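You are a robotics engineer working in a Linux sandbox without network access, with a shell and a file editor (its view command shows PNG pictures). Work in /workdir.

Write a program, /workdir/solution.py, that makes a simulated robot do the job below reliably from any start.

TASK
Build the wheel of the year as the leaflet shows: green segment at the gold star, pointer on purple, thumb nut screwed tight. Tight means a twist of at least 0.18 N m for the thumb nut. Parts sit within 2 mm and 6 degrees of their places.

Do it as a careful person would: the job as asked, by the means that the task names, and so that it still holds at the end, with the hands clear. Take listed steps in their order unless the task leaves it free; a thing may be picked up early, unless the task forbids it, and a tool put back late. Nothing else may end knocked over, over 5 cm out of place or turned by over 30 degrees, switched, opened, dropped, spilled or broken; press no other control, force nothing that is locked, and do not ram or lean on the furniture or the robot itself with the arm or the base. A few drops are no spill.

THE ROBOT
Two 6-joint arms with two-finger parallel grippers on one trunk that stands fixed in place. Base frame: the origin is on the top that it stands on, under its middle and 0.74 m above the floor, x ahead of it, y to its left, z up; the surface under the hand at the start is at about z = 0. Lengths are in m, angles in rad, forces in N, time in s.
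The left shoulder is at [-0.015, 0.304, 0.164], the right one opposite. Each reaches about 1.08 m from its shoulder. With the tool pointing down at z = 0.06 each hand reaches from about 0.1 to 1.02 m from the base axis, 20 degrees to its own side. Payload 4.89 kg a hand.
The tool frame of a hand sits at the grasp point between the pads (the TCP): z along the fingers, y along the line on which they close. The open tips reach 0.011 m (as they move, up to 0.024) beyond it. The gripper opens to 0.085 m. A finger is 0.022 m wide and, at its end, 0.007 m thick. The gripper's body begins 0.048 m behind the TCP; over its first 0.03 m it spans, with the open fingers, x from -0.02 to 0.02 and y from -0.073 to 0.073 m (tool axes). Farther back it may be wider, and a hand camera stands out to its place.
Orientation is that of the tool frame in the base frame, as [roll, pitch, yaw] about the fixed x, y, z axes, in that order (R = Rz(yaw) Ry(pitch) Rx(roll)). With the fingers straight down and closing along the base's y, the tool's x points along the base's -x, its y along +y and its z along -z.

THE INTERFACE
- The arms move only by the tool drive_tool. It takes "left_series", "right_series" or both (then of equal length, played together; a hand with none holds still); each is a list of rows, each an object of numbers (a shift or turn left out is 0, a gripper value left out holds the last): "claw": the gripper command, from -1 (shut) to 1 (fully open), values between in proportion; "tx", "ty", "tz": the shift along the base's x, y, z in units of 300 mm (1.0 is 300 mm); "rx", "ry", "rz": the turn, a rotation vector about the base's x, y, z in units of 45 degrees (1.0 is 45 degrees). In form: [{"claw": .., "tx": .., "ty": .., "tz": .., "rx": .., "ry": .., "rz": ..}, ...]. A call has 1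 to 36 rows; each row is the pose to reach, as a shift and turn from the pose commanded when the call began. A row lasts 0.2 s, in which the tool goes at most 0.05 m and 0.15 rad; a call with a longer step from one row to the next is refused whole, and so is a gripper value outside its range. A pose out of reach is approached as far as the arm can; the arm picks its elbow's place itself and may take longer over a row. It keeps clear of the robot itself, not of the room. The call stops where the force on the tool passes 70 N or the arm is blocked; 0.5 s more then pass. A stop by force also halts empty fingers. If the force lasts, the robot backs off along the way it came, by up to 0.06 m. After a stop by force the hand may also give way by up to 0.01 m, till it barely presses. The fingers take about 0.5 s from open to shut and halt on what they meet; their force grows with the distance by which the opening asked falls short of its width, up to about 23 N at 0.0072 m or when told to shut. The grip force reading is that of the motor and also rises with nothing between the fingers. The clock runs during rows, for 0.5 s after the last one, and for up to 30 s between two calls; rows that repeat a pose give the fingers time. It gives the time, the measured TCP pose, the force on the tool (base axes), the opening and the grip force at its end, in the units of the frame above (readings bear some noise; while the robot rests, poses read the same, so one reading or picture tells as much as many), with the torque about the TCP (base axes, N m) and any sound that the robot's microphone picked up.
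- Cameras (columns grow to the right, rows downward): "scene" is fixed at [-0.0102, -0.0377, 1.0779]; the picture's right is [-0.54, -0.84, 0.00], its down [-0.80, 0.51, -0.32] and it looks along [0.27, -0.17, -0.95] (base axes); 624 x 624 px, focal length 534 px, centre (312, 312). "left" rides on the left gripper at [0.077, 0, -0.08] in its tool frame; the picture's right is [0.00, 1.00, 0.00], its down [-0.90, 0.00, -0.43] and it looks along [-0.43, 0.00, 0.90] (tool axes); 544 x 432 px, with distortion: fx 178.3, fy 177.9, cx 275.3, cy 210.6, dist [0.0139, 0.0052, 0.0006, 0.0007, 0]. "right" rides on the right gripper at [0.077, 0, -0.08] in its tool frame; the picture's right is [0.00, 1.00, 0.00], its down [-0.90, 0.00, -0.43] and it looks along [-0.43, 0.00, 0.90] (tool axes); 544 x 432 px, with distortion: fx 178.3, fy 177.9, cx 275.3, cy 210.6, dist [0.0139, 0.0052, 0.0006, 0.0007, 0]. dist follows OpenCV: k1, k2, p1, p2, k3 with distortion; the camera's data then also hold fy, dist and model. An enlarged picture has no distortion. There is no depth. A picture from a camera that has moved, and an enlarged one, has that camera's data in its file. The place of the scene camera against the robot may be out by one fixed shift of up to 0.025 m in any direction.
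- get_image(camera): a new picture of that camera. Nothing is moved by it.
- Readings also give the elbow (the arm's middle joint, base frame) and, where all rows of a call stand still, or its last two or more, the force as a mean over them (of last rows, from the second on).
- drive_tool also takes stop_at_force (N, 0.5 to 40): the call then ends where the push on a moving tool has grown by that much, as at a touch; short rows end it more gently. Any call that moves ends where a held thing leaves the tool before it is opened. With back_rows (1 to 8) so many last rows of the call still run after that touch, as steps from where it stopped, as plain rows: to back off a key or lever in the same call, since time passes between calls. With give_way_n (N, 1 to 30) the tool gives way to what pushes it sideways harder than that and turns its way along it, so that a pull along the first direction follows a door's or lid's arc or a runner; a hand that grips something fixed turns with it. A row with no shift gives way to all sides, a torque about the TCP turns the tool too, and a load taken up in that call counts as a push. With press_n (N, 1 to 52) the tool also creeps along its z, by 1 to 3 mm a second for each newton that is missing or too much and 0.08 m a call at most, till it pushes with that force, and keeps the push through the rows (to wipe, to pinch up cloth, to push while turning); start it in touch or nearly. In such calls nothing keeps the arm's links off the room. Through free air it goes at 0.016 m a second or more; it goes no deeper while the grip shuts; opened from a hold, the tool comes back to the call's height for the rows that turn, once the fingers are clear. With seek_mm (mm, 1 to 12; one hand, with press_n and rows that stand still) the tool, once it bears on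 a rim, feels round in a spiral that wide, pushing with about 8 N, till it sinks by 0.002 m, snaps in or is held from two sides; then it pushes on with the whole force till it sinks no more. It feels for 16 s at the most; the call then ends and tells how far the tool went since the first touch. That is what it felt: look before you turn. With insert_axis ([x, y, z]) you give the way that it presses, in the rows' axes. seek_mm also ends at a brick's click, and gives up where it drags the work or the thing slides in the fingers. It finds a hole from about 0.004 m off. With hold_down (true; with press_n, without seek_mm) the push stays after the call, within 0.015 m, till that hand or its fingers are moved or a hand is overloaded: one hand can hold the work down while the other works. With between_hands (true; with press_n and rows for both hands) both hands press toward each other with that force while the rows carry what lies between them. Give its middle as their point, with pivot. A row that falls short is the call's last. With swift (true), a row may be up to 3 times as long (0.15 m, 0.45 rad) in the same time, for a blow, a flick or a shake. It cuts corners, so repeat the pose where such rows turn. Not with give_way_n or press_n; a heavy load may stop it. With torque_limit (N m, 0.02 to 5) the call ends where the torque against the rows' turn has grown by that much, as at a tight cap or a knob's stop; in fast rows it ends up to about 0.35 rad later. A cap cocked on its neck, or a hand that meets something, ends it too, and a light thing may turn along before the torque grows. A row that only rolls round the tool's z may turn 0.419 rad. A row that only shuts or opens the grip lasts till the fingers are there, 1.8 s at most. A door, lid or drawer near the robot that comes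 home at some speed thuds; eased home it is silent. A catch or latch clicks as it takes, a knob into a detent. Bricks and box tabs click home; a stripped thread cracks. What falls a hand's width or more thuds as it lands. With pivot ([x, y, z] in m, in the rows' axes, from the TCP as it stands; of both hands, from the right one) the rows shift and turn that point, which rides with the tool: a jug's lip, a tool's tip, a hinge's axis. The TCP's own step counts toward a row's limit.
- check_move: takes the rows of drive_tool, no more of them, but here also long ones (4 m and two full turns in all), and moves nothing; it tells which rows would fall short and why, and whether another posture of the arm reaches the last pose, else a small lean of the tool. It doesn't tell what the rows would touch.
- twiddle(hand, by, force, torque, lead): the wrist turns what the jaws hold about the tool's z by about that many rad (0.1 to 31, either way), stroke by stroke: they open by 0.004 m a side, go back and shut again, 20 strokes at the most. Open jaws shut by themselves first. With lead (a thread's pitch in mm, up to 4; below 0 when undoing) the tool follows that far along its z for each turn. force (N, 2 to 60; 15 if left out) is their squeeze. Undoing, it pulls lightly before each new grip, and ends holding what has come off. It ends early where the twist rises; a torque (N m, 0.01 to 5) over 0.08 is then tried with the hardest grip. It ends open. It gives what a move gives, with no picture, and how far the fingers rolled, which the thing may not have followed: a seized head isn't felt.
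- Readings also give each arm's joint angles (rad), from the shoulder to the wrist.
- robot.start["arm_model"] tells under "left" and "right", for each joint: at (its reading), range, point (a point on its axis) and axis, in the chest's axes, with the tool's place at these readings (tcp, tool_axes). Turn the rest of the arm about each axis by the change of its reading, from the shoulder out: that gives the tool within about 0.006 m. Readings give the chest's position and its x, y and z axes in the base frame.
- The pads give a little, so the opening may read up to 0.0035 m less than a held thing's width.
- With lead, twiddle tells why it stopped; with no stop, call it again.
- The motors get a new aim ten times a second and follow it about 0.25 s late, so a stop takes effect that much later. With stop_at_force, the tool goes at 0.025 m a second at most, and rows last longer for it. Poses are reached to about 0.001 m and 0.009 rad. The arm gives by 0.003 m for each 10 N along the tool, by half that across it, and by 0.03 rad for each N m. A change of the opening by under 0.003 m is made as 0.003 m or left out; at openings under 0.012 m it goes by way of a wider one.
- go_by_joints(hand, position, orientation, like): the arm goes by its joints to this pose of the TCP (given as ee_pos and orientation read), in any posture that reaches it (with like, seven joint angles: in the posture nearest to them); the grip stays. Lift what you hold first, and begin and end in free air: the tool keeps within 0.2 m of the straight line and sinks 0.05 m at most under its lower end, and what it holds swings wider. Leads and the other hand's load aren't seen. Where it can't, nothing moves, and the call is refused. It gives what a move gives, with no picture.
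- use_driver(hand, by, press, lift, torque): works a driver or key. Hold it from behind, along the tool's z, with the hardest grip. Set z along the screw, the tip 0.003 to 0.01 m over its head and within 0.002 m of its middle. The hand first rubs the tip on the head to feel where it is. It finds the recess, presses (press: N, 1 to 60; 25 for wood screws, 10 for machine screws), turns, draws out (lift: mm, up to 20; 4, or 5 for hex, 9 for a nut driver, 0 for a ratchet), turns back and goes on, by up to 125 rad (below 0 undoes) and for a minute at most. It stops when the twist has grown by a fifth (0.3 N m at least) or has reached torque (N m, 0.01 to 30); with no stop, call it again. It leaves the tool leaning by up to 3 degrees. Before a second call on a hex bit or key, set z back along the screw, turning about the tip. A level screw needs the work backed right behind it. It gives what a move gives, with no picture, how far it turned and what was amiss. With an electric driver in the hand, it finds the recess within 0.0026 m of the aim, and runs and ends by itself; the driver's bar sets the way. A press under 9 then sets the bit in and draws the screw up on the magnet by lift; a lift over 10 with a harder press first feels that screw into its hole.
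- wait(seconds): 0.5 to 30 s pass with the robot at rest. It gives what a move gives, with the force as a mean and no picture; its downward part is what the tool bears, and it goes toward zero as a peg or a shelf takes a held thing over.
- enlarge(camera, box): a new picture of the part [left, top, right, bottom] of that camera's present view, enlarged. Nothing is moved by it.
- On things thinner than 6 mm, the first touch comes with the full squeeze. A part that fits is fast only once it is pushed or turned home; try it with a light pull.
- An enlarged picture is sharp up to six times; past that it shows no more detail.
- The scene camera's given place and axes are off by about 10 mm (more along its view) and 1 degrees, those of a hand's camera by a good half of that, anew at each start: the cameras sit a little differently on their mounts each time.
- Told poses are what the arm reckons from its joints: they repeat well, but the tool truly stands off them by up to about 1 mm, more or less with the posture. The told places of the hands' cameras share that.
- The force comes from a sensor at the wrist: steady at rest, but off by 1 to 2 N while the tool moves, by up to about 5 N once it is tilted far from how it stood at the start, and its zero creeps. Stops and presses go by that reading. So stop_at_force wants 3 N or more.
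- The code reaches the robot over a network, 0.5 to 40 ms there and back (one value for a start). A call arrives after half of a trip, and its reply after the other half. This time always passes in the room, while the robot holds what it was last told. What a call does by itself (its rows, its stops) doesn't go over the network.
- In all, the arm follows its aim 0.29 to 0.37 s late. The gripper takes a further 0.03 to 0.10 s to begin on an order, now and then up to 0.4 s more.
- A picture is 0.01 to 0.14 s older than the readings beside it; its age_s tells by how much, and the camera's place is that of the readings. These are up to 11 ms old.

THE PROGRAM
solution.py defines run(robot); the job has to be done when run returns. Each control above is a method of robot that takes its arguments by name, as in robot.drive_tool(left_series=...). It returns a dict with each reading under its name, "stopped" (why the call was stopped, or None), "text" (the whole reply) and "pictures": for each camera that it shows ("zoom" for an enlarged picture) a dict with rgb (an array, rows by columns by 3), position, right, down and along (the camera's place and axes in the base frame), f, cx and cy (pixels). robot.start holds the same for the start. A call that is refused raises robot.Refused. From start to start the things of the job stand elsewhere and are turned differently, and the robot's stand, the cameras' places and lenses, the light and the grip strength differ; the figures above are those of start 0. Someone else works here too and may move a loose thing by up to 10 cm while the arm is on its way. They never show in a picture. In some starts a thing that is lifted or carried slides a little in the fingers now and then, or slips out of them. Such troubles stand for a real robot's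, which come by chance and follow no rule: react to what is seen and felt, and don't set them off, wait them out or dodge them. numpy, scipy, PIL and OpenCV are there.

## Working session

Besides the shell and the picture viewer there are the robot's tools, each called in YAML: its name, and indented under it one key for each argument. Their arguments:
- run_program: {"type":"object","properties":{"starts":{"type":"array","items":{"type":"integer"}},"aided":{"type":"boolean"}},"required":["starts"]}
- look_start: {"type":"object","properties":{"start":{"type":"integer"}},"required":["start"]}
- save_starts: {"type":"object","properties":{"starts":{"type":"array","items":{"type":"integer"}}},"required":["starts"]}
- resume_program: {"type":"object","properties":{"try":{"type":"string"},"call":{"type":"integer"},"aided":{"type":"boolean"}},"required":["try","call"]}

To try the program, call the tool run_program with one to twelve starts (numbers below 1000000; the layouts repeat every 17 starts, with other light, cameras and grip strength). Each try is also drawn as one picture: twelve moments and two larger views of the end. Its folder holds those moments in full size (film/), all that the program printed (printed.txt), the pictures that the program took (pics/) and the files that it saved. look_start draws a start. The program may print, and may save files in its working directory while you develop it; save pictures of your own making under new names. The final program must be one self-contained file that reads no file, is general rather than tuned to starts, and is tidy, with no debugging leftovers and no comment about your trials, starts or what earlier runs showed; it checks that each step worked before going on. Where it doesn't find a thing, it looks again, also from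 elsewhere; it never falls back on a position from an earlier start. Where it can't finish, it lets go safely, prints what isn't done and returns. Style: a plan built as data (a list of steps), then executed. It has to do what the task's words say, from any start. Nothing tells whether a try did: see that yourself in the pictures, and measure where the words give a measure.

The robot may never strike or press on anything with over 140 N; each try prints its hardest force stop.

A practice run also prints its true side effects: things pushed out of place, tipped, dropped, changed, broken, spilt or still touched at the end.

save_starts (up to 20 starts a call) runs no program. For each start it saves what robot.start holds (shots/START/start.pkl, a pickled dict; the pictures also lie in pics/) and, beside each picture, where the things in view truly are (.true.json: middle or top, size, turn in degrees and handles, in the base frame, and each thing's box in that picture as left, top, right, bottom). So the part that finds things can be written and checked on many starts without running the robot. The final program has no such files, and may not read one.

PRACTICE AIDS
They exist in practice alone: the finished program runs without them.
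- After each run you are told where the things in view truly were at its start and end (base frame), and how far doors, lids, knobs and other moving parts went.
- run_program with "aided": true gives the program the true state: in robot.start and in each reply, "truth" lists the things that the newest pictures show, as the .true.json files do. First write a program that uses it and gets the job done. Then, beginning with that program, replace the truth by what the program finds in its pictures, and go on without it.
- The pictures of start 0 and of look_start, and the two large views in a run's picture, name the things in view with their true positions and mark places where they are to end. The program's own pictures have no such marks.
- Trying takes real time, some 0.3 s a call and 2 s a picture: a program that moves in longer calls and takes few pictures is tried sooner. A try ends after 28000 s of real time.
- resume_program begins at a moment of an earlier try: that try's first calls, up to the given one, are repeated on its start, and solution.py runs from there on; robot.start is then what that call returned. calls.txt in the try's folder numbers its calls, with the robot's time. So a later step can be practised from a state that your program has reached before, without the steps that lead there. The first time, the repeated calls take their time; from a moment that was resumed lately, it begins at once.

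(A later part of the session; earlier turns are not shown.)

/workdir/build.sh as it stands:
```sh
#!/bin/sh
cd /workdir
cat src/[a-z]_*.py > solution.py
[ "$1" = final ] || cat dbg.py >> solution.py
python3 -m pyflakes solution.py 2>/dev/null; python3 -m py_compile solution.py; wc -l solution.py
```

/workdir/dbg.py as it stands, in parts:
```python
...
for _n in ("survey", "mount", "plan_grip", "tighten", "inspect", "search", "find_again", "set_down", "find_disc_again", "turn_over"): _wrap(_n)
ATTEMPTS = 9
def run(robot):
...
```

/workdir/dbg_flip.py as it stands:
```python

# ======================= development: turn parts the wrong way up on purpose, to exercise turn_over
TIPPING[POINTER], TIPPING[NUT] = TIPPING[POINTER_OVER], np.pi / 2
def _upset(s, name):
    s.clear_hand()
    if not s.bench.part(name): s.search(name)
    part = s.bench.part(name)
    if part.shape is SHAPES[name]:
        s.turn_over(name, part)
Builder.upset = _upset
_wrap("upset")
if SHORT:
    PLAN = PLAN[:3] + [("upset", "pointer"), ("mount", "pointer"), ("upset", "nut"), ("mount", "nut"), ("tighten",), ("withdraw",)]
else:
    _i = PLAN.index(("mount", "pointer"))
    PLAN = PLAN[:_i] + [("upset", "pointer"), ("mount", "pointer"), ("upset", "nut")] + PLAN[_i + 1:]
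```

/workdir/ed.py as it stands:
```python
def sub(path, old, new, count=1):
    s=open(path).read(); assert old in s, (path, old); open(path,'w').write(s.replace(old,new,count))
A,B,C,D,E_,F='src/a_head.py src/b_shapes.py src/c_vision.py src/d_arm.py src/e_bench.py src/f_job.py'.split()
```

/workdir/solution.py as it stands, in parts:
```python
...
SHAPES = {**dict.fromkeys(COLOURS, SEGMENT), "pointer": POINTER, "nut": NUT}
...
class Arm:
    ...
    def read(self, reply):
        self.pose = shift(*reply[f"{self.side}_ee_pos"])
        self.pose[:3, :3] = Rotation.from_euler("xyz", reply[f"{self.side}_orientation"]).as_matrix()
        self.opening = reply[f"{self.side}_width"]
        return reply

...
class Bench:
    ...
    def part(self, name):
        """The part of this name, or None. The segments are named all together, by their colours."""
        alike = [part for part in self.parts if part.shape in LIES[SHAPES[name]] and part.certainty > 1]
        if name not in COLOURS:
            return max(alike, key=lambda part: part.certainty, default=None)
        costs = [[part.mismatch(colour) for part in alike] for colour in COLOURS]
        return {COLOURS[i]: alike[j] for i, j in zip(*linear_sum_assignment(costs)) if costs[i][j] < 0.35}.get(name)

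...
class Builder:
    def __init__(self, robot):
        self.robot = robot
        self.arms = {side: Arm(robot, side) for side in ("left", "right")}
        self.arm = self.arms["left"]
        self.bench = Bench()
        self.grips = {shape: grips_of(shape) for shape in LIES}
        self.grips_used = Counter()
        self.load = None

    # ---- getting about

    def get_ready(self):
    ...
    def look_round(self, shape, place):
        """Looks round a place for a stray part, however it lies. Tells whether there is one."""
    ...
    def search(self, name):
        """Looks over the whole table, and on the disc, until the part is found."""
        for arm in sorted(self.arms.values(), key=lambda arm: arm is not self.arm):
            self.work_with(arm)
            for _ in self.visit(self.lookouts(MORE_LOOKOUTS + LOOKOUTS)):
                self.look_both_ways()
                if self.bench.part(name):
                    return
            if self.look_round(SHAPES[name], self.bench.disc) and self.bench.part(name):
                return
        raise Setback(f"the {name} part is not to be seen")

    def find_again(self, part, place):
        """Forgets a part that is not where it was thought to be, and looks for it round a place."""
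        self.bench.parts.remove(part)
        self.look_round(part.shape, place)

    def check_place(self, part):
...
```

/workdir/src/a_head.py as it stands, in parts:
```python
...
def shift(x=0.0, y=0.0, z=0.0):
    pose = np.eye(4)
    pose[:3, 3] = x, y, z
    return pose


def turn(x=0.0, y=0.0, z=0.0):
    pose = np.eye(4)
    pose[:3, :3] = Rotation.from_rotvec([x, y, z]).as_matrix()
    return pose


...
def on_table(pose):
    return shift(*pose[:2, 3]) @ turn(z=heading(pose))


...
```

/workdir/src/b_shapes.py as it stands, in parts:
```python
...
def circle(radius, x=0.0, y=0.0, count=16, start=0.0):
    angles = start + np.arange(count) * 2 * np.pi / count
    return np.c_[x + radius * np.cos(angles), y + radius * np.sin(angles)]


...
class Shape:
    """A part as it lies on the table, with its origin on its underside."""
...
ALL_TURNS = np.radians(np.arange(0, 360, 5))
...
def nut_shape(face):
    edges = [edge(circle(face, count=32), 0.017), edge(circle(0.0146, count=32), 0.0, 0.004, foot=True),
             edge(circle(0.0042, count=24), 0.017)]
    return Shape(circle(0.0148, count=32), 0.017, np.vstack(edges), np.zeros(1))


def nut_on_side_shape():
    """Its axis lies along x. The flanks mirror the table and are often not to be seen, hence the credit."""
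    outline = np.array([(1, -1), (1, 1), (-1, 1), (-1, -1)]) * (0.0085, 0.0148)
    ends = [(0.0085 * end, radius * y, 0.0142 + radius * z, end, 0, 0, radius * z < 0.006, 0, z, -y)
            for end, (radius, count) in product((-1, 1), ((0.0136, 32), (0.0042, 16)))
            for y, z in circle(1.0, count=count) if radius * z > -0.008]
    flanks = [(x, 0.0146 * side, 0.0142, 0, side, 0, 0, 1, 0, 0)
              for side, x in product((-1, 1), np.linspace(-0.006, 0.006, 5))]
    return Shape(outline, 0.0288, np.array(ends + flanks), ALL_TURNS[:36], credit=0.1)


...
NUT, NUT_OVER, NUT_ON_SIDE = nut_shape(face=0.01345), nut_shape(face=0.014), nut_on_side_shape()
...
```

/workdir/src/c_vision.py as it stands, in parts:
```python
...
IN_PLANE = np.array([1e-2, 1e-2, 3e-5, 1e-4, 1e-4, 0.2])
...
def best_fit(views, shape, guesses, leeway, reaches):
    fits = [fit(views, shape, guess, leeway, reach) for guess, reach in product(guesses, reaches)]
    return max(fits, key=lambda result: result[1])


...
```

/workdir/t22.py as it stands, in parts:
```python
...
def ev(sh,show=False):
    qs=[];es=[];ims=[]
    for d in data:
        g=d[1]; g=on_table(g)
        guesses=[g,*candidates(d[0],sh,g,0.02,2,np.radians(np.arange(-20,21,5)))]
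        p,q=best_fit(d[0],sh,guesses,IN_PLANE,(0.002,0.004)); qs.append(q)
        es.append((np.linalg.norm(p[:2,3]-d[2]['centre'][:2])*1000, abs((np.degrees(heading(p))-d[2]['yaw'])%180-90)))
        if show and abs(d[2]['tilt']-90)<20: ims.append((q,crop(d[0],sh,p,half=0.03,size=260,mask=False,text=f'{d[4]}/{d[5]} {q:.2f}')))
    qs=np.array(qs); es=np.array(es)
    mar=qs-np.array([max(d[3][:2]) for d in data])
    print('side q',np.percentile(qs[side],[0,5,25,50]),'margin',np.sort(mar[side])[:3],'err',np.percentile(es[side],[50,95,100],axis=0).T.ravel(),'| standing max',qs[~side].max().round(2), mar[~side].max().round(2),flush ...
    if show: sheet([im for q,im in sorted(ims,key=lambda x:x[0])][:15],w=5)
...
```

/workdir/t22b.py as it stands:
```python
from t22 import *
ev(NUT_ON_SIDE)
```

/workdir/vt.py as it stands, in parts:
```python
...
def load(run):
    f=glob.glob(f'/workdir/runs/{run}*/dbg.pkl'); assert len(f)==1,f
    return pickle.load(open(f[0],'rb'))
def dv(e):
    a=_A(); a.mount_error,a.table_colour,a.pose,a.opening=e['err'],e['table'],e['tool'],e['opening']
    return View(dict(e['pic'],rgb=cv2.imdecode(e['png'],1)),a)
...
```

```bash
cd /workdir && cat > t25.py <<'EOF'
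from vt import *
from multiprocessing import Pool
far={90:[],180:[]};near={90:[],180:[],0:[]}
for f in sorted(glob.glob('runs/020_*/dbg.pkl')+glob.glob('runs/019_*/dbg.pkl')):
  L=pickle.load(open(f,'rb'))['log']; i=0
  while i<len(L):
    e=L[i]; nutty=any(x[0].startswith('NUT') for x in e['fits'])
    if e['tag']=='check_place' and nutty and i%2:
        t=e['truth']['thumb nut']; k=round(t['tilt']/90)*90
        near[k].append(([dv(e)],on_table(e['fits'][0][1])))
    if e['tag']!='look_round': i+=1; continue
    j=i
    while j<len(L) and L[j]['tag']=='look_round': j+=1
    es=L[i:j]; i=j
    if not any(x[0].startswith('NUT') for e in es for x in e['fits']): continue
    t=es[-1]['truth']['thumb nut']; k=round(t['tilt']/90)*90
    if k: far[k].append(([dv(e) for e in es],shift(*t['centre'][:2])@turn(z=np.radians(t['yaw']+90))))
def side(rim,end,zc,out):
    outline = np.array([(1, -1), (1, 1), (-1, 1), (-1, -1)]) * (0.0085, 0.0148)
    ends = [(end*s, radius * y, zc + radius * z, s, 0, 0, radius * z < 0.006, 0, z, -y) for s, (radius, count) in product((-1, 1), ((rim, 32), (0.0042, 16))) for y, z in circle(1.0, count=count) if radius * z > -0.008]
    flanks = [(x, out * s, zc, 0, s, 0, 0, 1, 0, 0) for s, x in product((-1, 1), np.linspace(-0.006, 0.006, 5))]
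    return Shape(outline, 0.029, np.array(ends + flanks), ALL_TURNS[:36])
def sc(sh,d): return np.percentile([best_fit(v,sh,[g],IN_PLANE,(0.002,0.004))[1] for v,g in d],[0,10,50])
def j1(a): sh=side(*a); return a,sc(sh,far[90]),sc(sh,near[90])
def j2(a): sh=nut_shape(a); return a,sc(sh,far[180]),sc(sh,near[180]),np.percentile([best_fit(v,sh,[g],IN_PLANE,(0.002,0.004))[1]-best_fit(v,NUT,[g],IN_PLANE,(0.002,0.004))[1] for v,g in near[0]],[50,90,100])
if __name__=='__main__':
  with Pool(2) as p:
    for r in p.imap(j2,(0.014,0.0142,0.0144,0.0146)): print(*r,flush=True)
    for r in p.imap(j1,[(r,e,z,o) for (r,e),z,o in product(((0.0136,0.0085),(0.014,0.0085),(0.014,0.0082),(0.0144,0.0081)),(0.0142,0.0148),(0.0142,0.0147))]): print(*r,flush=True)
EOF
OMP_NUM_THREADS=1 timeout 570 python3 t25.py
```

```text
0.014 [0.63 0.7  0.79] [0.7  0.77 0.82] [-0.35 -0.26 -0.18]
0.0142 [0.68 0.69 0.81] [0.71 0.73 0.8 ] [-0.36 -0.25 -0.17]
0.0144 [0.67 0.68 0.84] [0.62 0.62 0.68] [-0.34 -0.23 -0.12]
0.0146 [0.66 0.7  0.83] [0.54 0.57 0.65] [-0.35 -0.29 -0.18]
(0.0136, 0.0085, 0.0142, 0.0142) [0.42 0.53 0.58] [0.35 0.58 0.79]
(0.0136, 0.0085, 0.0142, 0.0147) [0.55 0.59 0.68] [0.33 0.59 0.83]
(0.0136, 0.0085, 0.0148, 0.0142) [0.41 0.51 0.58] [0.35 0.55 0.78]
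(0.0136, 0.0085, 0.0148, 0.0147) [0.54 0.59 0.68] [0.38 0.63 0.82]
(0.014, 0.0085, 0.0142, 0.0142) [0.42 0.49 0.58] [0.33 0.59 0.77]
(0.014, 0.0085, 0.0142, 0.0147) [0.53 0.6  0.65] [0.37 0.6  0.76]
(0.014, 0.0085, 0.0148, 0.0142) [0.41 0.5  0.55] [0.3  0.58 0.73]
(0.014, 0.0085, 0.0148, 0.0147) [0.52 0.58 0.64] [0.37 0.55 0.73]
(0.014, 0.0082, 0.0142, 0.0142) [0.5  0.54 0.6 ] [0.35 0.49 0.75]
(0.014, 0.0082, 0.0142, 0.0147) [0.58 0.59 0.68] [0.37 0.53 0.75]
(0.014, 0.0082, 0.0148, 0.0142) [0.49 0.53 0.58] [0.4  0.52 0.77]
(0.014, 0.0082, 0.0148, 0.0147) [0.54 0.6  0.68] [0.35 0.54 0.76]
(0.0144, 0.0081, 0.0142, 0.0142) [0.46 0.5  0.58] [0.38 0.53 0.69]
(0.0144, 0.0081, 0.0142, 0.0147) [0.55 0.6  0.66] [0.4  0.52 0.69]
(0.0144, 0.0081, 0.0148, 0.0142) [0.45 0.48 0.59] [0.36 0.55 0.69]
(0.0144, 0.0081, 0.0148, 0.0147) [0.44 0.57 0.64] [0.34 0.5  0.72]
```

```bash
cd /workdir && cat > e_tmp.py <<'EOF'
from ed import *
s=open(B).read()
s=s.replace('0.0142 + radius * z','0.0145 + radius * z').replace('(x, 0.0146 * side, 0.0142, 0','(x, 0.0148 * side, 0.0145, 0').replace('Shape(outline, 0.0288,','Shape(outline, 0.029,').replace('credit=0.1)','credit=0.15)')
open(B,'w').write(s)
sub(F,'''        self.load = None

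''','''        self.load = None
        self.losses = []  # the places where parts have gone missing

''')
sub(F,'''        """Looks over the whole table, and on the disc, until the part is found."""''','''        """Looks over the whole table, then where a part last went missing and on the disc, until it is found."""''')
sub(F,'''            if self.look_round(SHAPES[name], self.bench.disc) and self.bench.part(name):
                return
''','''            for place in (*self.losses[-1:], self.bench.disc):
                if self.look_round(SHAPES[name], place) and self.bench.part(name):
                    return
''')
sub(F,'''        self.bench.parts.remove(part)
        self.look_round''','''        self.bench.parts.remove(part)
        self.losses.append(place)
        self.look_round''')
EOF
python3 e_tmp.py && rm e_tmp.py; sed -i 's/best_fit(d\[0\],sh/best_fit([d[0]],sh/' t22.py; python3 t22b.py; ./build.sh && echo "SHORT = True" >> solution.py && cat dbg_flip.py >> solution.py && sed -i 's/^ATTEMPTS = 9/ATTEMPTS = 12/' solution.py dbg.py && python3 -m py_compile solution.py
```

```text
236 112
side q [0.75 0.82 0.95 1.02] margin [0.28 0.3  0.3 ] err [0.99 2.34 4.63 0.46 1.4  4.08] | standing max 0.68 -0.18
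1366 solution.py
```

run_program:
  starts: [18,21,24,28,33,34,47,48,32]
  aided: true

```text
start 18: the program ran to its end; ended at 628 s after 330 calls; force stops 0; side effects: none; picture: runs/021_start18/film.png
truly, at the start (base frame, m): slate disc middle [0.259, -0.042, 0.027], turned -94.0 degrees; imbolc segment middle [0.398, 0.305, 0.008], turned 57.0 degrees; ostara segment middle [0.416, -0.394, 0.008], turned 6.0 degrees; beltane segment middle [0.169, 0.16, 0.008], turned -100.0 degrees; litha segment middle [0.301, 0.171, 0.008], turned 78.0 degrees; lammas segment middle [0.237, -0.426, 0.008], turned 110.0 degrees; mabon segment middle [0.233, 0.327, 0.008], turned 6.0 degrees; samhain segment middle [0.31, -0.288, 0.008], turned -87.0 degrees; pointer middle [0.508, 0.207, 0.005], turned 115.0 degrees; thumb nut middle [0.391, -0.244, 0.009], turned -105.0 degrees; leaflet middle [0.573, -0.085, 0.133], turned -96.0 degrees; glitter jar middle [0.46, -0.6, 0.026], turned -90.0 degrees; pigment bottle middle [0.4, -0.67, 0.061], turned -90.0 degrees; pigment bottle middle [0.32, -0.65, 0.061], turned -98.0 degrees
truly, at the end (base frame, m): slate disc middle [0.257, -0.04, 0.027], turned -94.0 degrees; yule segment middle [0.066, -0.197, 0.008], turned -71.0 degrees; imbolc segment middle [0.398, 0.305, 0.008], turned 57.0 degrees; ostara segment middle [0.416, -0.394, 0.008], turned 6.0 degrees; beltane segment middle [0.169, 0.16, 0.008], turned -100.0 degrees; litha segment middle [0.301, 0.171, 0.008], turned 78.0 degrees; lammas segment middle [0.237, -0.426, 0.008], turned 110.0 degrees; mabon segment middle [0.233, 0.327, 0.008], turned 6.0 degrees; samhain segment middle [0.31, -0.288, 0.008], turned -87.0 degrees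; pointer middle [0.275, -0.024, 0.038], turned -49.0 degrees; thumb nut middle [0.257, -0.04, 0.051], turned -126.0 degrees; journal middle [0.34, 0.541, 0.009], turned -101.0 degrees; glitter jar middle [0.46, -0.6, 0.026], turned -90.0 degrees; pigment bottle middle [0.32, -0.65, 0.061], turned -98.0 degrees; pigment bottle middle [0.4, -0.67, 0.061], turned -90.0 degrees; leaflet middle [0.573, -0.085, 0.133], turned -96.0 degrees
mount pointer - the part has slipped from the fingers
mount pointer - the pointer part lay the wrong way up, and has been turned
mount pointer - the part has slipped from the fingers
upset nut - the part has slipped from the fingers
mount nut - the nut part lay the wrong way up, and has been turned
The wheel is built: segments and pointer seen in place, thumb nut tight.
real 881 s, 72 views

start 21: the program ran to its end; ended at 638 s after 331 calls; force stops 0; side effects: none; picture: runs/021_start21/film.png
truly, at the start (base frame, m): slate disc middle [0.282, -0.014, 0.027], turned -83.0 degrees; yule segment middle [0.17, -0.221, 0.008], turned -83.0 degrees; imbolc segment middle [0.34, 0.427, 0.008], turned 41.0 degrees; ostara segment middle [0.355, -0.343, 0.008], turned 166.0 degrees; beltane segment middle [0.186, 0.19, 0.008], turned -113.0 degrees; litha segment middle [0.337, 0.21, 0.008], turned -5.0 degrees; lammas segment middle [0.242, -0.373, 0.008], turned -44.0 degrees; mabon segment middle [0.08, 0.21, 0.008], turned -94.0 degrees; samhain segment middle [0.297, -0.229, 0.008], turned -5.0 degrees; pointer middle [0.433, 0.22, 0.005], turned -176.0 degrees; thumb nut middle [0.471, -0.239, 0.009], turned 136.0 degrees; leaflet middle [0.599, 0.102, 0.133], turned -87.0 degrees; glitter jar middle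 [0.51, -0.55, 0.026], turned -90.0 degrees; pigment bottle middle [0.45, -0.62, 0.061], turned -90.0 degrees; pigment bottle middle [0.37, -0.6, 0.061], turned -98.0 degrees
truly, at the end (base frame, m): slate disc middle [0.28, -0.016, 0.027], turned -83.0 degrees; yule segment middle [0.17, -0.221, 0.008], turned -83.0 degrees; imbolc segment middle [0.34, 0.427, 0.008], turned 41.0 degrees; ostara segment middle [0.355, -0.343, 0.008], turned 166.0 degrees; beltane segment middle [0.186, 0.19, 0.008], turned -113.0 degrees; litha segment middle [0.337, 0.21, 0.008], turned -5.0 degrees; lammas segment middle [0.242, -0.373, 0.008], turned -44.0 degrees; mabon segment middle [0.08, 0.21, 0.008], turned -94.0 degrees; samhain segment middle [0.297, -0.229, 0.008], turned -5.0 degrees; pointer middle [0.295, 0.003, 0.038], turned -38.0 degrees; thumb nut middle [0.28, -0.016, 0.051], turned 102.0 degrees; pigment bottle middle [0.37, -0.6, 0.061], turned -98.0 degrees; glitter jar middle [0.51, -0.55, 0.026], turned -90.0 degrees; pigment bottle middle [0.45, -0.62, 0.061], turned -90.0 degrees; journal middle [0.39, 0.59, 0.009], turned -101.0 degrees
mount pointer - the pointer part lay the wrong way up, and has been turned
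mount nut - the nut part lay the wrong way up, and has been turned
mount nut - the nut part lay the wrong way up, and has been turned
mount nut - the nut part lay the wrong way up, and has been turned
mount nut - from close by, the nut part lies another way up
The wheel is built: segments and pointer seen in place, thumb nut tight.
real 922 s, 72 views

start 24: the program ran to its end; ended at 557 s after 267 calls; force stops 0; side effects: none; picture: runs/021_start24/film.png
truly, at the start (base frame, m): slate disc middle [0.271, 0.01, 0.027], turned -87.0 degrees; yule segment middle [0.195, -0.209, 0.008], turned -82.0 degrees; imbolc segment middle [0.383, 0.314, 0.008], turned 4.0 degrees; ostara segment middle [0.491, -0.298, 0.008], turned 74.0 degrees; beltane segment middle [0.161, 0.213, 0.008], turned 152.0 degrees; litha segment middle [0.455, 0.108, 0.008], turned -70.0 degrees; lammas segment middle [0.177, -0.338, 0.008], turned 30.0 degrees; mabon segment middle [0.139, 0.298, 0.008], turned 6.0 degrees; samhain segment middle [0.359, -0.221, 0.008], turned -106.0 degrees; pointer middle [0.428, 0.215, 0.005], turned 91.0 degrees; thumb nut middle [0.443, -0.164, 0.009], turned 131.0 degrees; leaflet middle [0.641, 0.043, 0.133], turned -84.0 degrees; glitter jar middle [0.51, -0.55, 0.026], turned -90.0 degrees; pigment bottle middle [0.45, -0.62, 0.061], turned -90.0 degrees; pigment bottle middle [0.37, -0.6, 0.061], turned -98.0 degrees
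truly, at the end (base frame, m): slate disc middle [0.27, 0.012, 0.027], turned -87.0 degrees; yule segment middle [0.195, -0.209, 0.008], turned -82.0 degrees; imbolc segment middle [0.383, 0.314, 0.008], turned 4.0 degrees; ostara segment middle [0.491, -0.298, 0.008], turned 74.0 degrees; beltane segment middle [0.161, 0.213, 0.008], turned 152.0 degrees; litha segment middle [0.455, 0.108, 0.008], turned -70.0 degrees; lammas segment middle [0.177, -0.338, 0.008], turned 30.0 degrees; mabon segment middle [0.139, 0.298, 0.008], turned 6.0 degrees; samhain segment middle [0.359, -0.221, 0.008], turned -106.0 degrees; pointer middle [0.286, 0.029, 0.038], turned -42.0 degrees; thumb nut middle [0.27, 0.012, 0.051], turned 165.0 degrees; pigment bottle middle [0.37, -0.6, 0.061], turned -98.0 degrees; glitter jar middle [0.51, -0.55, 0.026], turned -90.0 degrees; pigment bottle middle [0.45, -0.62, 0.061], turned -90.0 degrees; journal middle [0.39, 0.591, 0.009], turned -101.0 degrees
mount pointer - the pointer part lay the wrong way up, and has been turned
mount nut - the nut part lay the wrong way up, and has been turned
The wheel is built: segments and pointer seen in place, thumb nut tight.
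real 751 s, 59 views

start 28: the program ran to its end; ended at 671 s after 325 calls; force stops 0; side effects: none; picture: runs/021_start28/film.png
truly, at the start (base frame, m): slate disc middle [0.289, 0.002, 0.027], turned -98.0 degrees; yule segment middle [0.035, -0.115, 0.008], turned 3.0 degrees; imbolc segment middle [0.38, 0.345, 0.008], turned -80.0 degrees; beltane segment middle [0.198, 0.206, 0.008], turned -93.0 degrees; litha segment middle [0.3, 0.236, 0.008], turned -114.0 degrees; lammas segment middle [0.16, -0.322, 0.008], turned -44.0 degrees; mabon segment middle [0.173, 0.364, 0.008], turned 17.0 degrees; samhain segment middle [0.302, -0.201, 0.008], turned -109.0 degrees; pointer middle [0.381, 0.208, 0.005], turned 168.0 degrees; thumb nut middle [0.447, -0.218, 0.009], turned -117.0 degrees; leaflet middle [0.595, -0.096, 0.133], turned -94.0 degrees; glitter jar middle [0.51, -0.55, 0.026], turned -90.0 degrees; pigment bottle middle [0.45, -0.62, 0.061], turned -90.0 degrees; pigment bottle middle [0.37, -0.6, 0.061], turned -98.0 degrees
truly, at the end (base frame, m): slate disc middle [0.287, 0.004, 0.027], turned -98.0 degrees; yule segment middle [0.035, -0.115, 0.008], turned 3.0 degrees; imbolc segment middle [0.38, 0.345, 0.008], turned -80.0 degrees; ostara segment middle [0.322, -0.305, 0.008], turned -148.0 degrees; beltane segment middle [0.198, 0.206, 0.008], turned -93.0 degrees; litha segment middle [0.3, 0.236, 0.008], turned -114.0 degrees; lammas segment middle [0.16, -0.322, 0.008], turned -44.0 degrees; mabon segment middle [0.173, 0.364, 0.008], turned 17.0 degrees; samhain segment middle [0.302, -0.201, 0.008], turned -109.0 degrees; pointer middle [0.307, 0.019, 0.038], turned -53.0 degrees; thumb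 nut middle [0.287, 0.004, 0.051], turned -71.0 degrees; pigment bottle middle [0.37, -0.6, 0.061], turned -98.0 degrees; glitter jar middle [0.51, -0.55, 0.026], turned -90.0 degrees; pigment bottle middle [0.45, -0.62, 0.061], turned -90.0 degrees; journal middle [0.39, 0.591, 0.009], turned -101.0 degrees; leaflet middle [0.595, -0.096, 0.133], turned -94.0 degrees
upset pointer - the part has slipped from the fingers
mount pointer - the pointer part lay the wrong way up, and has been turned
mount nut - the part was not where it had been seen
mount nut - the nut part lay the wrong way up, and has been turned
mount nut - the part was not where it had been seen
The wheel is built: segments and pointer seen in place, thumb nut tight.
real 919 s, 74 views

start 33: the program ran to its end; ended at 576 s after 279 calls; force stops 0; side effects: none; picture: runs/021_start33/film.png
truly, at the start (base frame, m): slate disc middle [0.329, -0.048, 0.027], turned -92.0 degrees; yule segment middle [0.187, -0.243, 0.008], turned -46.0 degrees; imbolc segment middle [0.382, 0.285, 0.008], turned -86.0 degrees; ostara segment middle [0.412, -0.398, 0.008], turned 103.0 degrees; beltane segment middle [0.189, 0.215, 0.008], turned -164.0 degrees; litha segment middle [0.298, 0.166, 0.008], turned -65.0 degrees; lammas segment middle [0.217, -0.444, 0.008], turned -100.0 degrees; mabon segment middle [0.231, 0.333, 0.008], turned 47.0 degrees; samhain segment middle [0.289, -0.259, 0.008], turned -97.0 degrees; pointer middle [0.405, 0.179, 0.005], turned -176.0 degrees; thumb nut middle [0.44, -0.221, 0.009], turned -131.0 degrees; glitter jar middle [0.51, -0.6, 0.026], turned -90.0 degrees; pigment bottle middle [0.45, -0.67, 0.061], turned -90.0 degrees; pigment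 bottle middle [0.37, -0.65, 0.061], turned -98.0 degrees; leaflet middle [0.642, -0.151, 0.133], turned -76.0 degrees
truly, at the end (base frame, m): slate disc middle [0.327, -0.047, 0.027], turned -91.0 degrees; yule segment middle [0.187, -0.243, 0.008], turned -46.0 degrees; imbolc segment middle [0.382, 0.285, 0.008], turned -86.0 degrees; ostara segment middle [0.412, -0.398, 0.008], turned 103.0 degrees; beltane segment middle [0.189, 0.215, 0.008], turned -164.0 degrees; litha segment middle [0.298, 0.166, 0.008], turned -65.0 degrees; lammas segment middle [0.217, -0.444, 0.008], turned -100.0 degrees; mabon segment middle [0.231, 0.333, 0.008], turned 47.0 degrees; samhain segment middle [0.289, -0.259, 0.008], turned -97.0 degrees; pointer middle [0.345, -0.03, 0.038], turned -46.0 degrees; thumb nut middle [0.327, -0.047, 0.051], turned -129.0 degrees; journal middle [0.39, 0.54, 0.009], turned -101.0 degrees; pigment bottle middle [0.37, -0.65, 0.061], turned -98.0 degrees; glitter jar middle [0.51, -0.6, 0.026], turned -90.0 degrees; pigment bottle middle [0.45, -0.67, 0.061], turned -90.0 degrees; leaflet middle [0.642, -0.151, 0.133], turned -76.0 degrees
mount pointer - the pointer part lay the wrong way up, and has been turned
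upset nut - the part has slipped from the fingers
mount nut - the nut part lay the wrong way up, and has been turned
The wheel is built: segments and pointer seen in place, thumb nut tight.
real 825 s, 62 views

start 34: the program ran to its end; ended at 637 s after 317 calls; force stops 0; side effects: none; picture: runs/021_start34/film.png
truly, at the start (base frame, m): slate disc middle [0.279, -0.092, 0.027], turned -94.0 degrees; yule segment middle [0.084, -0.174, 0.008], turned -53.0 degrees; imbolc segment middle [0.246, 0.211, 0.008], turned -122.0 degrees; ostara segment middle [0.348, -0.44, 0.008], turned -168.0 degrees; beltane segment middle [0.123, 0.101, 0.008], turned -79.0 degrees; litha segment middle [0.335, 0.099, 0.008], turned -87.0 degrees; mabon segment middle [0.129, 0.217, 0.008], turned 12.0 degrees; samhain segment middle [0.243, -0.291, 0.008], turned -75.0 degrees; pointer middle [0.432, 0.107, 0.005], turned -132.0 degrees; thumb nut middle [0.387, -0.317, 0.009], turned -50.0 degrees; leaflet middle [0.619, -0.031, 0.133], turned -82.0 degrees; glitter jar middle [0.46, -0.65, 0.026], turned -90.0 degrees; pigment bottle middle [0.4, -0.72, 0.061], turned -90.0 degrees; pigment bottle middle [0.32, -0.7, 0.061], turned -98.0 degrees
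truly, at the end (base frame, m): slate disc middle [0.276, -0.093, 0.027], turned -94.0 degrees; yule segment middle [0.084, -0.174, 0.008], turned -53.0 degrees; imbolc segment middle [0.246, 0.211, 0.008], turned -122.0 degrees; ostara segment middle [0.348, -0.44, 0.008], turned -168.0 degrees; beltane segment middle [0.123, 0.101, 0.008], turned -79.0 degrees; litha segment middle [0.335, 0.099, 0.008], turned -87.0 degrees; lammas segment middle [0.203, -0.441, 0.008], turned -1.0 degrees; mabon segment middle [0.129, 0.217, 0.008], turned 12.0 degrees; samhain segment middle [0.243, -0.291, 0.008], turned -75.0 degrees; pointer middle [0.295, -0.077, 0.038], turned -49.0 degrees; thumb nut middle [0.276, -0.093, 0.051], turned -61.0 degrees; journal middle [0.34, 0.491, 0.009], turned -101.0 degrees; glitter jar middle [0.46, -0.65, 0.026], turned -90.0 degrees; pigment bottle middle [0.32, -0.7, 0.061], turned -98.0 degrees
mount pointer - the pointer part lay the wrong way up, and has been turned
mount nut - the nut part lay the wrong way up, and has been turned
mount nut - the nut part lay the wrong way up, and has been turned
mount nut - the nut part lay the wrong way up, and has been turned
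The wheel is built: segments and pointer seen in place, thumb nut tight.
real 878 s, 67 views

start 47: the program ran to its end; ended at 666 s after 328 calls; force stops 0; side effects: none; picture: runs/021_start47/film.png
truly, at the start (base frame, m): slate disc middle [0.268, 0.048, 0.027], turned -91.0 degrees; yule segment middle [0.03, -0.199, 0.008], turned -23.0 degrees; imbolc segment middle [0.303, 0.388, 0.008], turned 133.0 degrees; ostara segment middle [0.366, -0.316, 0.008], turned -143.0 degrees; beltane segment middle [0.074, 0.135, 0.008], turned 173.0 degrees; litha segment middle [0.207, 0.24, 0.008], turned -77.0 degrees; lammas segment middle [0.248, -0.401, 0.008], turned 54.0 degrees; samhain segment middle [0.262, -0.172, 0.008], turned -120.0 degrees; pointer middle [0.312, 0.271, 0.005], turned 178.0 degrees; thumb nut middle [0.421, -0.182, 0.009], turned 153.0 degrees; leaflet middle [0.578, 0.167, 0.133], turned -95.0 degrees; glitter jar middle [0.46, -0.5, 0.026], turned -90.0 degrees
truly, at the end (base frame, m): slate disc middle [0.266, 0.046, 0.027], turned -91.0 degrees; yule segment middle [0.03, -0.199, 0.008], turned -23.0 degrees; imbolc segment middle [0.303, 0.388, 0.008], turned 133.0 degrees; ostara segment middle [0.366, -0.316, 0.008], turned -143.0 degrees; beltane segment middle [0.074, 0.135, 0.008], turned 173.0 degrees; litha segment middle [0.207, 0.24, 0.008], turned -77.0 degrees; lammas segment middle [0.248, -0.401, 0.008], turned 54.0 degrees; mabon segment middle [0.019, 0.284, 0.008], turned -138.0 degrees; samhain segment middle [0.262, -0.172, 0.008], turned -120.0 degrees; pointer middle [0.284, 0.063, 0.038], turned -46.0 degrees; thumb nut middle [0.266, 0.046, 0.051], turned 113.0 degrees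; pigment bottle middle [0.32, -0.55, 0.061], turned -98.0 degrees; glitter jar middle [0.46, -0.5, 0.026], turned -90.0 degrees; pigment bottle middle [0.4, -0.57, 0.061], turned -90.0 degrees; leaflet middle [0.578, 0.167, 0.133], turned -95.0 degrees; journal middle [0.34, 0.64, 0.009], turned -101.0 degrees
mount pointer - the pointer part lay the wrong way up, and has been turned
mount nut - the nut part lay the wrong way up, and has been turned
mount nut - the nut part lay the wrong way up, and has been turned
mount nut - the nut part lay the wrong way up, and has been turned
The wheel is built: segments and pointer seen in place, thumb nut tight.
real 952 s, 69 views

start 48: the program ran to its end; ended at 619 s after 290 calls; force stops 0; side effects: none; picture: runs/021_start48/film.png
truly, at the start (base frame, m): slate disc middle [0.277, -0.007, 0.027], turned -86.0 degrees; yule segment middle [0.241, -0.205, 0.008], turned -73.0 degrees; imbolc segment middle [0.314, 0.317, 0.008], turned -44.0 degrees; ostara segment middle [0.421, -0.304, 0.008], turned 66.0 degrees; beltane segment middle [0.25, 0.191, 0.008], turned -116.0 degrees; litha segment middle [0.334, 0.192, 0.008], turned -87.0 degrees; samhain segment middle [0.325, -0.218, 0.008], turned -101.0 degrees; pointer middle [0.552, 0.251, 0.005], turned 63.0 degrees; thumb nut middle [0.41, -0.18, 0.009], turned 16.0 degrees; leaflet middle [0.581, -0.044, 0.133], turned -89.0 degrees; glitter jar middle [0.51, -0.55, 0.026], turned -90.0 degrees; pigment bottle middle [0.45, -0.62, 0.061], turned -90.0 degrees; pigment bottle middle [0.37, -0.6, 0.061], turned -98.0 degrees
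truly, at the end (base frame, m): slate disc middle [0.275, -0.005, 0.027], turned -86.0 degrees; yule segment middle [0.241, -0.205, 0.008], turned -73.0 degrees; imbolc segment middle [0.314, 0.317, 0.008], turned -44.0 degrees; ostara segment middle [0.421, -0.304, 0.008], turned 66.0 degrees; beltane segment middle [0.25, 0.191, 0.008], turned -116.0 degrees; litha segment middle [0.334, 0.192, 0.008], turned -87.0 degrees; lammas segment middle [0.122, -0.27, 0.008], turned -111.0 degrees; samhain segment middle [0.325, -0.218, 0.008], turned -101.0 degrees; pointer middle [0.291, 0.013, 0.038], turned -42.0 degrees; thumb nut middle [0.275, -0.005, 0.051], turned 123.0 degrees; pigment bottle middle [0.37, -0.6, 0.061], turned -98.0 degrees; glitter jar middle [0.51, -0.55, 0.026], turned -90.0 degrees; pigment bottle middle [0.45, -0.62, 0.061], turned -90.0 degrees; journal middle [0.39, 0.591, 0.009], turned -101.0 degrees
mount pointer - the pointer part lay the wrong way up, and has been turned
upset nut - the part has slipped from the fingers
mount nut - the nut part lay the wrong way up, and has been turned
The wheel is built: segments and pointer seen in place, thumb nut tight.
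real 860 s, 63 views

start 32: the program ran to its end; ended at 584 s after 280 calls; force stops 0; side effects: none; picture: runs/021_start32/film.png
truly, at the start (base frame, m): slate disc middle [0.227, 0.002, 0.027], turned -97.0 degrees; imbolc segment middle [0.282, 0.349, 0.008], turned -126.0 degrees; ostara segment middle [0.272, -0.311, 0.008], turned -112.0 degrees; litha segment middle [0.247, 0.233, 0.008], turned -71.0 degrees; lammas segment middle [0.019, -0.29, 0.008], turned 173.0 degrees; mabon segment middle [0.027, 0.292, 0.008], turned -25.0 degrees; samhain segment middle [0.278, -0.199, 0.008], turned -93.0 degrees; pointer middle [0.515, 0.228, 0.005], turned 3.0 degrees; thumb nut middle [0.357, -0.19, 0.009], turned -79.0 degrees; leaflet middle [0.533, -0.081, 0.133], turned -98.0 degrees
truly, at the end (base frame, m): slate disc middle [0.226, 0.003, 0.027], turned -97.0 degrees; yule segment middle [0.148, -0.235, 0.008], turned -88.0 degrees; imbolc segment middle [0.282, 0.349, 0.008], turned -126.0 degrees; ostara segment middle [0.272, -0.311, 0.008], turned -112.0 degrees; beltane segment middle [0.044, 0.194, 0.008], turned -169.0 degrees; litha segment middle [0.247, 0.233, 0.008], turned -71.0 degrees; mabon segment middle [0.027, 0.292, 0.008], turned -25.0 degrees; samhain segment middle [0.278, -0.199, 0.008], turned -93.0 degrees; pointer middle [0.245, 0.018, 0.038], turned -52.0 degrees; thumb nut middle [0.226, 0.003, 0.051], turned -85.0 degrees; glitter jar middle [0.41, -0.55, 0.026], turned -90.0 degrees; pigment bottle middle [0.35, -0.62, 0.061], turned -90.0 degrees; pigment bottle middle [0.27, -0.6, 0.061], turned -98.0 degrees; journal middle [0.29, 0.591, 0.009], turned -101.0 degrees; leaflet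 middle [0.533, -0.081, 0.133], turned -98.0 degrees
mount pointer - the pointer part lay the wrong way up, and has been turned
mount nut - the nut part lay the wrong way up, and has been turned
mount nut - the part has slipped from the fingers
The wheel is built: segments and pointer seen in place, thumb nut tight.
real 830 s, 62 views
```

```bash
cd /workdir && cat > fin.py <<'EOF'
import sys,glob,pickle
for f in sorted(glob.glob(f'/workdir/runs/{sys.argv[1]}*/dbg.pkl')):
    t=pickle.load(open(f,'rb'))['log'][-1]['truth']
    print(f.split('/')[-2],{k[:7]:v['tilt'] for k,v in t.items() if v['tilt']>1 and k!='leaflet'})
EOF
python3 fin.py 020; python3 fin.py 021; python3 summ.py 021 | grep -o "F\[[^ ]* [^ ]* [^ ]*" | sort | uniq -c | sort -rn | head -30; grep -n -B7 -A3 "not where" runs/021_start28/log.txt | cut -c1-200
```

```text
020_start18 {'thumb n': 90}
020_start19 {}
020_start20 {}
020_start23 {}
020_start25 {}
020_start26 {}
020_start27 {}
020_start29 {}
020_start32 {}
021_start18 {}
021_start21 {}
021_start24 {}
021_start28 {}
021_start32 {}
021_start33 {}
021_start34 {}
021_start47 {}
021_start48 {}
213- 341.5 == find_again real 454
214- 345.2 drive l travel/visit 14 [383.8, 333.0, 199.5] w 0.0421 F [0.9, 0.2, 0.1] j6 -0.115  
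215- 348.2 drive l travel/visit 11 [372.5, 315.3, 200.3] w 0.0421 F [1.4, 0.3, 0.2] j6 -1.265  
216- 356.1 drive l travel/visit 11 [351.4, 317.8, 199.8] w 0.0421 F [1.1, 0.1, 0.4] j6 -2.372  
217- 367.7 drive l travel/visit 27 [373.2, 350.4, 199.9] w 0.0421 F [0.7, 0.2, 0.2] j6 0.916  
218- 376.8 drive l travel/visit 11 [351.9, 348.3, 199.9] w 0.0421 F [0.9, 0.6, 0.5] j6 2.018  
219- 376.8    last part [478.8, 234.0, -0.0, 0.0, -0.0, 51.4] 2 [0.2 0.2 0.2 0.2 0.2] [([0.309, 0.017, 0.038], 0), ([0.48, 0.233, 0.014], 90)]
220: 376.8 !! turn_over Setback('the part was not where it had been seen')
221: 376.8 !! mount Setback('the part was not where it had been seen')
222- 376.8 == mount nut real 514
223- 376.8 == turn_over nut real 514
224- 376.8 == plan_grip nut real 514
--
271- 441.3   fit#64 check_place NUT q=0.00 [481.9, 232.2, -0.0, -0.0, -0.0, 0.0] d [0.5, 0.4, -0.0, 0.0, 0.0, 0.0]
272- 441.3   fit#64 check_place NUT_OVER q=0.01 [480.6, 230.6, -0.0, -0.0, -0.0, 0.0] d [-0.8, -1.1, 0.0, 0.0, -0.0, -0.0]
273- 441.3   fit#64 check_place NUT_ON_SIDE q=0.24 [495.3, 236.2, -0.0, 0.0, -0.0, -21.4] d [13.8, 4.4, -0.0, -0.0, 0.0, -21.4]
274- 441.3 == find_again real 597
275- 444.2 drive l travel/visit 10 [500.3, 238.8, 199.8] w 0.0421 F [0.7, 0.5, -0.1] j6 0.442  
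276- 447.2 drive l travel/visit 11 [494.6, 216.4, 199.7] w 0.0421 F [1.3, 1.0, 0.0] j6 -0.7  
277- 447.2    last part [538.4, 217.6, -0.0, -0.0, -0.0, 0.0] 0 [0.49 0.49] [([0.309, 0.017, 0.038], 0), ([0.539, 0.217, 0.009], 0)]
278: 447.2 !! mount Setback('the part was not where it had been seen')
279- 447.2 == mount nut real 609
280- 447.2 == plan_grip nut real 609
281- 447.2    grip left [-0.0, -0.0, 25.7, 0.0, 0.0, -45.0] 0.03 part [538.4, 217.6, -0.0, -0.0, -0.0, 0.0] (0.52+0.39j)
```

```bash
cd /workdir && sed -n 196,213p runs/021_start28/log.txt | cut -c1-190; python3 summ.py 021 | cut -c1-900 | grep -v "^ *\!\!\|^$" | head -60
```

```text
 315.7 == set_down real 413
 322.5 drive l travel/visit 30 [471.3, 220.1, 52.4] w 0.0299 F [1.7, 0.4, -1.8] j6 1.253  
 326.0 drive l set_down/g 14 [471.6, 220.5, 27.4] w 0.0299 F [2.3, 0.9, -1.0] j6 1.251  
 327.2 drive l set_opening/let_go 1 [471.5, 220.6, 27.3] w 0.0421 F [2.2, 0.5, -0.9] j6 1.251  
 328.7 drive l let_go/set_down 4 [471.4, 220.5, 86.9] w 0.0421 F [2.0, 0.9, -1.0] j6 1.251  
 328.7 == find_again real 434
 331.1 drive l travel/visit 8 [493.2, 248.1, 200.7] w 0.0421 F [0.7, -0.1, -0.1] j6 1.044  
 334.1 drive l travel/visit 11 [501.0, 227.2, 199.9] w 0.0421 F [1.0, 0.7, 0.1] j6 -0.119  
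 334.1    last part [364.4, 332.9, 12.8, -13.7, 11.4, 10.5] 2 [0.29 0.29] [([0.309, 0.017, 0.038], 0), ([0.48, 0.233, 0.014], 90)]
 334.1 == mount nut real 446
 334.1 == turn_over nut real 446
 334.1 == plan_grip nut real 446
 334.1    grip left [0.0, 0.0, 26.4, 0.0, 0.0, -90.0] 0.017 part [364.4, 332.9, 12.8, -13.7, 11.4, 10.5] (0.06+0.03j)
 341.5 drive l travel/pick 12 [368.4, 339.8, 102.8] w 0.0421 F [0.5, 0.0, 0.5] j6 -1.745  
 341.5   fit#51 check_place NUT q=0.11 [363.9, 333.0, 12.8, -13.7, 11.4, 10.5] d [-0.4, 0.2, -0.0, -0.0, 0.0, 0.0]
 341.5   fit#51 check_place NUT_OVER q=0.12 [364.8, 332.4, 12.8, -13.7, 11.4, 10.5] d [0.3, -0.5, 0.0, 0.0, 0.0, -0.0]
 341.5   fit#51 check_place NUT_ON_SIDE q=0.59 [360.9, 346.8, 9.3, -13.7, 11.4, 10.6] d [-0.2, 14.8, 0.0, -0.0, -0.0, 0.1]
 341.5 == find_again real 454
## 021_start18
37.6    mount [4.8, -0.5, -3.8, 0.3, 0.7, 0.1] disc [259.3, -40.9, -0.1, 0.0, 0.0, -4.0] missing ['yellow', 'red'] 8
76.5    mount [3.0, -2.1, 2.8, -0.0, 0.0, -0.9] disc [258.5, -42.3, 0.0, 0.0, 0.0, -4.0] missing [] 10
 l(lean 0,w036) SET_DOWN SET_DOWN FIND_AGAIN found[425.9, 156.6, -0.0, 0.0, -0.0, 49.8]
136.2 pointer: l(lean 0,w036) SLIP@pick/move [426.7, 156.6, 50.0] !!the part has slipped from the fingers')
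148.9 pointer: FIND_AGAIN found[425.8, 155.0, -0.0, 0.0, 0.0, 51.0] l(lean 0,w036) SET_DOWN SET_DOWN FIND_AGAIN found[421.9, 152.6, -0.0, 0.0, 0.0, 49.7] !!the pointer part lay the wrong way up, and h
208.3 pointer: l(lean 0,w036) SLIP@travel/place [409.0, 126.4, 87.3] !!the part has slipped from the fingers')
222.5 pointer: FIND_AGAIN found[412.8, 148.5, -0.0, 0.0, 0.0, 44.4] l(lean 0,w036) adj low64.6 low58.1 r(lean 0,w03) SET_DOWN SLIP@travel/visit [391.8, -240.2, 340.1] SOUND -0.267 stopped in row 14 (right hand): the held thing left the tool heard: thud !!the part has slipped from the fingers')
 FIND_AGAIN found[390.3, -243.3, -0.0, 0.0, -0.0, -0.0] r(lean 0,w03) SET_DOWN SET_DOWN FIND_AGAIN found[454.0, 188.9, 0.0, -0.0, -0.0, 49.3]
353.6 nut: l(lean 0,w017) SET_DOWN SET_DOWN FIND_AGAIN found[452.6, 190.4, -0.0, 0.0, 0.0, 0.0] !!the nut part lay the wrong way up, and has b
402.9 nut: l(lean 0,w03) adj low76.1 tw(6.283,)
445.4 tighten: h49.0 tw(15.708,) h46.3 tw(15.708,) h42.9 tw(0.332,T) tw(0.0,T) h43.2
   q: {'check_place': [0.34, 0.4, 0.4], 'measure_hold': [0.93, 0.97, 0.99], 'fit_disc': [0.92, 0.93, 0.94], 'is_seated': [0.97, 0.99], 'nut_height': [0.92, 0.97, 1.0]}
## 021_start21
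38.0    mount [2.2, -2.2, -13.6, 0.4, 0.4, 0.1] disc [283.2, -13.7, -0.2, 0.0, 0.0, 6.8] missing [] 10
76.7    mount [-4.5, -9.8, -0.0, -0.1, 0.3, 0.3] disc [282.3, -14.9, 0.1, 0.0, 0.0, 6.7] missing [] 10
 l(lean 15,w036) SET_DOWN SET_DOWN FIND_AGAIN found[449.9, 183.7, -0.0, 0.0, 0.0, 50.7]
138.2 pointer: l(lean 42,w036) SET_DOWN SET_DOWN FIND_AGAIN found[447.6, 182.3, -0.0, 0.0, 0.0, 49.7] !!the pointer part lay the wrong way up, and h
185.6 pointer: l(lean 0,w036) adj low64.2 low58.0 r(lean 0,w03) SET_DOWN SET_DOWN FIND_AGAIN found[475.6, -245.5, -0.0, -0.0, 0.0, 130.6]
269.7 nut: r(lean 0,w03) SET_DOWN SET_DOWN FIND_AGAIN found[476.2, -244.6, -0.0, 0.0, -0.0, 0.0] !!the nut part lay the wrong way up, and has b
322.6 nut: r(lean 0,w03) SET_DOWN SET_DOWN !!the nut part lay the wrong way up, and has b
367.9 nut: r(lean 0,w03) SET_DOWN SET_DOWN FIND_AGAIN found[477.3, -245.0, 0.0, -0.0, 0.0, 0.0] !!the nut part lay the wrong way up, and has b
424.3 nut: r(lean 0,w03) !!from close by, the nut part lies another way !!from close by, the nut part lies another way
432.9 nut: r(lean 0,w03) adj low76.2 tw(6.283,)
479.1 tighten: h48.9 tw(18.5,) h45.5 tw(12.985,T) tw(0.0,T) h42.7
   q: {'check_place': [0.31, 0.34, 0.37], 'measure_hold': [0.92, 0.95, 1.0], 'fit_disc': [0.84, 0.89, 0.89], 'is_seated': [0.96, 1.0], 'nut_height': [0.89, 0.9, 0.96]}
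## 021_start24
37.6    mount [-2.4, 1.8, 8.0, -0.2, 0.1, -0.1] disc [270.7, 10.1, 0.1, 0.0, 0.0, 3.0] missing [] 10
76.1    mount [-0.2, 6.8, 1.6, -0.2, -0.4, -0.4] disc [272.1, 9.5, -0.0, 0.0, 0.0, 3.0] missing [] 10
 l(lean 0,w036) SET_DOWN SET_DOWN FIND_AGAIN found[437.9, 207.7, -0.0, 0.0, 0.0, 50.0]
133.5 pointer: l(lean 0,w036) SET_DOWN SET_DOWN FIND_AGAIN found[436.4, 207.8, -0.0, 0.0, 0.0, 49.7] !!the pointer part lay the wrong way up, and h
186.5 pointer: l(lean 0,w036) low63.4 low58.0 r(lean 0,w03) SET_DOWN SET_DOWN FIND_AGAIN found[461.6, 240.3, -0.0, -0.0, -0.0, 49.5]
281.2 nut: l(lean 0,w017) SET_DOWN SET_DOWN FIND_AGAIN found[463.0, 240.6, -0.0, -0.0, -0.0, 0.0] !!the nut part lay the wrong way up, and has b
330.9 nut: l(lean 0,w03) adj low76.2 tw(6.283,)
373.1 tighten: h49.6 tw(15.708,) h46.2 tw(15.708,) h43.2 tw(0.454,T) tw(0.0,T) h43.0
   q: {'check_place': [0.32, 0.36, 0.41], 'measure_hold': [0.92, 0.94, 0.98], 'fit_disc': [0.87, 0.9, 0.93], 'is_seated': [0.97, 1.0], 'nut_height': [0.95, 0.98, 0.98]}
## 021_start28
40.2    mount [6.6, 0.7, -6.4, -0.4, -0.5, 0.5] disc [288.9, 2.0, -0.1, 0.0, 0.0, -7.9] missing [] 10
79.9    mount [-2.9, 2.5, -7.8, 0.3, -0.3, 0.2] disc [289.6, 1.3, -0.1, 0.0, 0.0, -7.6] missing [] 10
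 l(lean 0,w036) SET_DOWN SET_DOWN SLIP@travel/visit [473.1, 221.4, 117.3] !!the part has slipped from the fingers')
 FIND_AGAIN found[573.3, 200.8, 0.0, -0.0, -0.0, 99.0] l(lean 0,w036) SET_DOWN SET_DOWN FIND_AGAIN found[453.8, 198.3, -0.0, -0.0, 0.0, 50.3]
190.2 pointer: l(lean 0,w036) SET_DOWN SET_DOWN FIND_AGAIN found[451.7, 199.2, 0.0, 0.0, -0.0, 49.1] !!the pointer part lay the wrong way up, and h
243.3 pointer: l(lean 0,w036) slid[-2.4, -0.1, 1.6, -0.0, 0.7, -0.3] adj low64.6 low57.9 r(lean 0,w03) SET_DOWN SET_DOWN FIND_AGAIN found[364.4, 332.9, 12.8, -13.7, 11.4, 10.5]
334.1 nut: l(lean 0,w017) FIND_AGAIN found[478.8, 234.0, -0.0, 0.0, -0.0, 51.4] !!the part was not where it had been seen')
376.8 nut: l(lean 0,w03) SET_DOWN SET_DOWN FIND_AGAIN found[481.7, 231.7, -0.0, 0.0, -0.0, -0.0] !!the nut part lay the wrong way up, and has b
433.5 nut: l(lean 0,w03) FIND_AGAIN found[538.4, 217.6, -0.0, -0.0, -0.0, 0.0] !!the part was not where it had been seen')
447.2 nut: l(lean 0,w03) slid[-0.3, -0.1, -2.5, -0.2, 0.2, -0.0] low78.1 tw(6.283,)
499.4 tighten: h49.3 tw(18.151,) h45.0 tw(13.771,T) tw(1.047,T) h42.3
   q: {'check_place': [0.0, 0.01, 0.11], 'measure_hold': [0.92, 0.92, 0.97], 'fit_disc': [0.89, 0.9, 0.9], 'is_seated': [0.95, 0.98], 'nut_height': [0.83, 0.94, 0.95]}
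## 021_start32
39.0    mount [0.3, -1.7, 0.2, 0.2, -0.3, 0.6] disc [226.6, 1.0, 0.0, 0.0, 0.0, -7.0] missing ['pink', 'blue'] 8
78.6    mount [-0.5, 4.3, -13.0, -0.4, -0.0, 0.1] disc [225.8, 2.9, -0.2, 0.0, 0.0, -7.0] missing [] 10
 l(lean 0,w036) SET_DOWN SET_DOWN FIND_AGAIN found[393.1, 199.6, -0.0, -0.0, 0.0, 50.6]
136.3 pointer: l(lean 0,w036) SET_DOWN SET_DOWN FIND_AGAIN found[393.6, 199.7, -0.0, -0.0, 0.0, 51.3] !!the pointer part lay the wrong way up, and h
189.2 pointer: l(lean 0,w036) adj low63.8 low57.7 r(lean 0,w03) SET_DOWN SET_DOWN FIND_AGAIN found[420.3, 228.9, 0.0, -0.0, -0.0, 50.6]
290.0 nut: l(lean 0,w017) SET_DOWN SET_DOWN FIND_AGAIN found[419.7, 230.1, -0.0, 0.0, -0.0, -0.0] !!the nut part lay the wrong way up, and has b
339.0 nut: l(lean 0,w03) SLIP@travel/place [393.0, 169.8, 87.9] !!the part has slipped from the fingers')
352.0 nut: FIND_AGAIN found[413.9, 215.6, -0.0, -0.0, 0.0, 0.0] l(lean 0,w03) low76.3 tw(6.283,)
411.8 tighten: h49.4 tw(18.326,) h45.7 tw(13.718,T) tw(0.0,T) h42.9
   q: {'check_place': [0.3, 0.32, 0.33], 'measure_hold': [0.97, 0.99, 1.0], 'fit_disc': [0.88, 0.88, 0.89], 'is_seated': [0.95, 0.97], 'nut_height': [0.92, 0.94, 0.99]}grep: warning: stray \ before !
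grep: warning: stray \ before !
```

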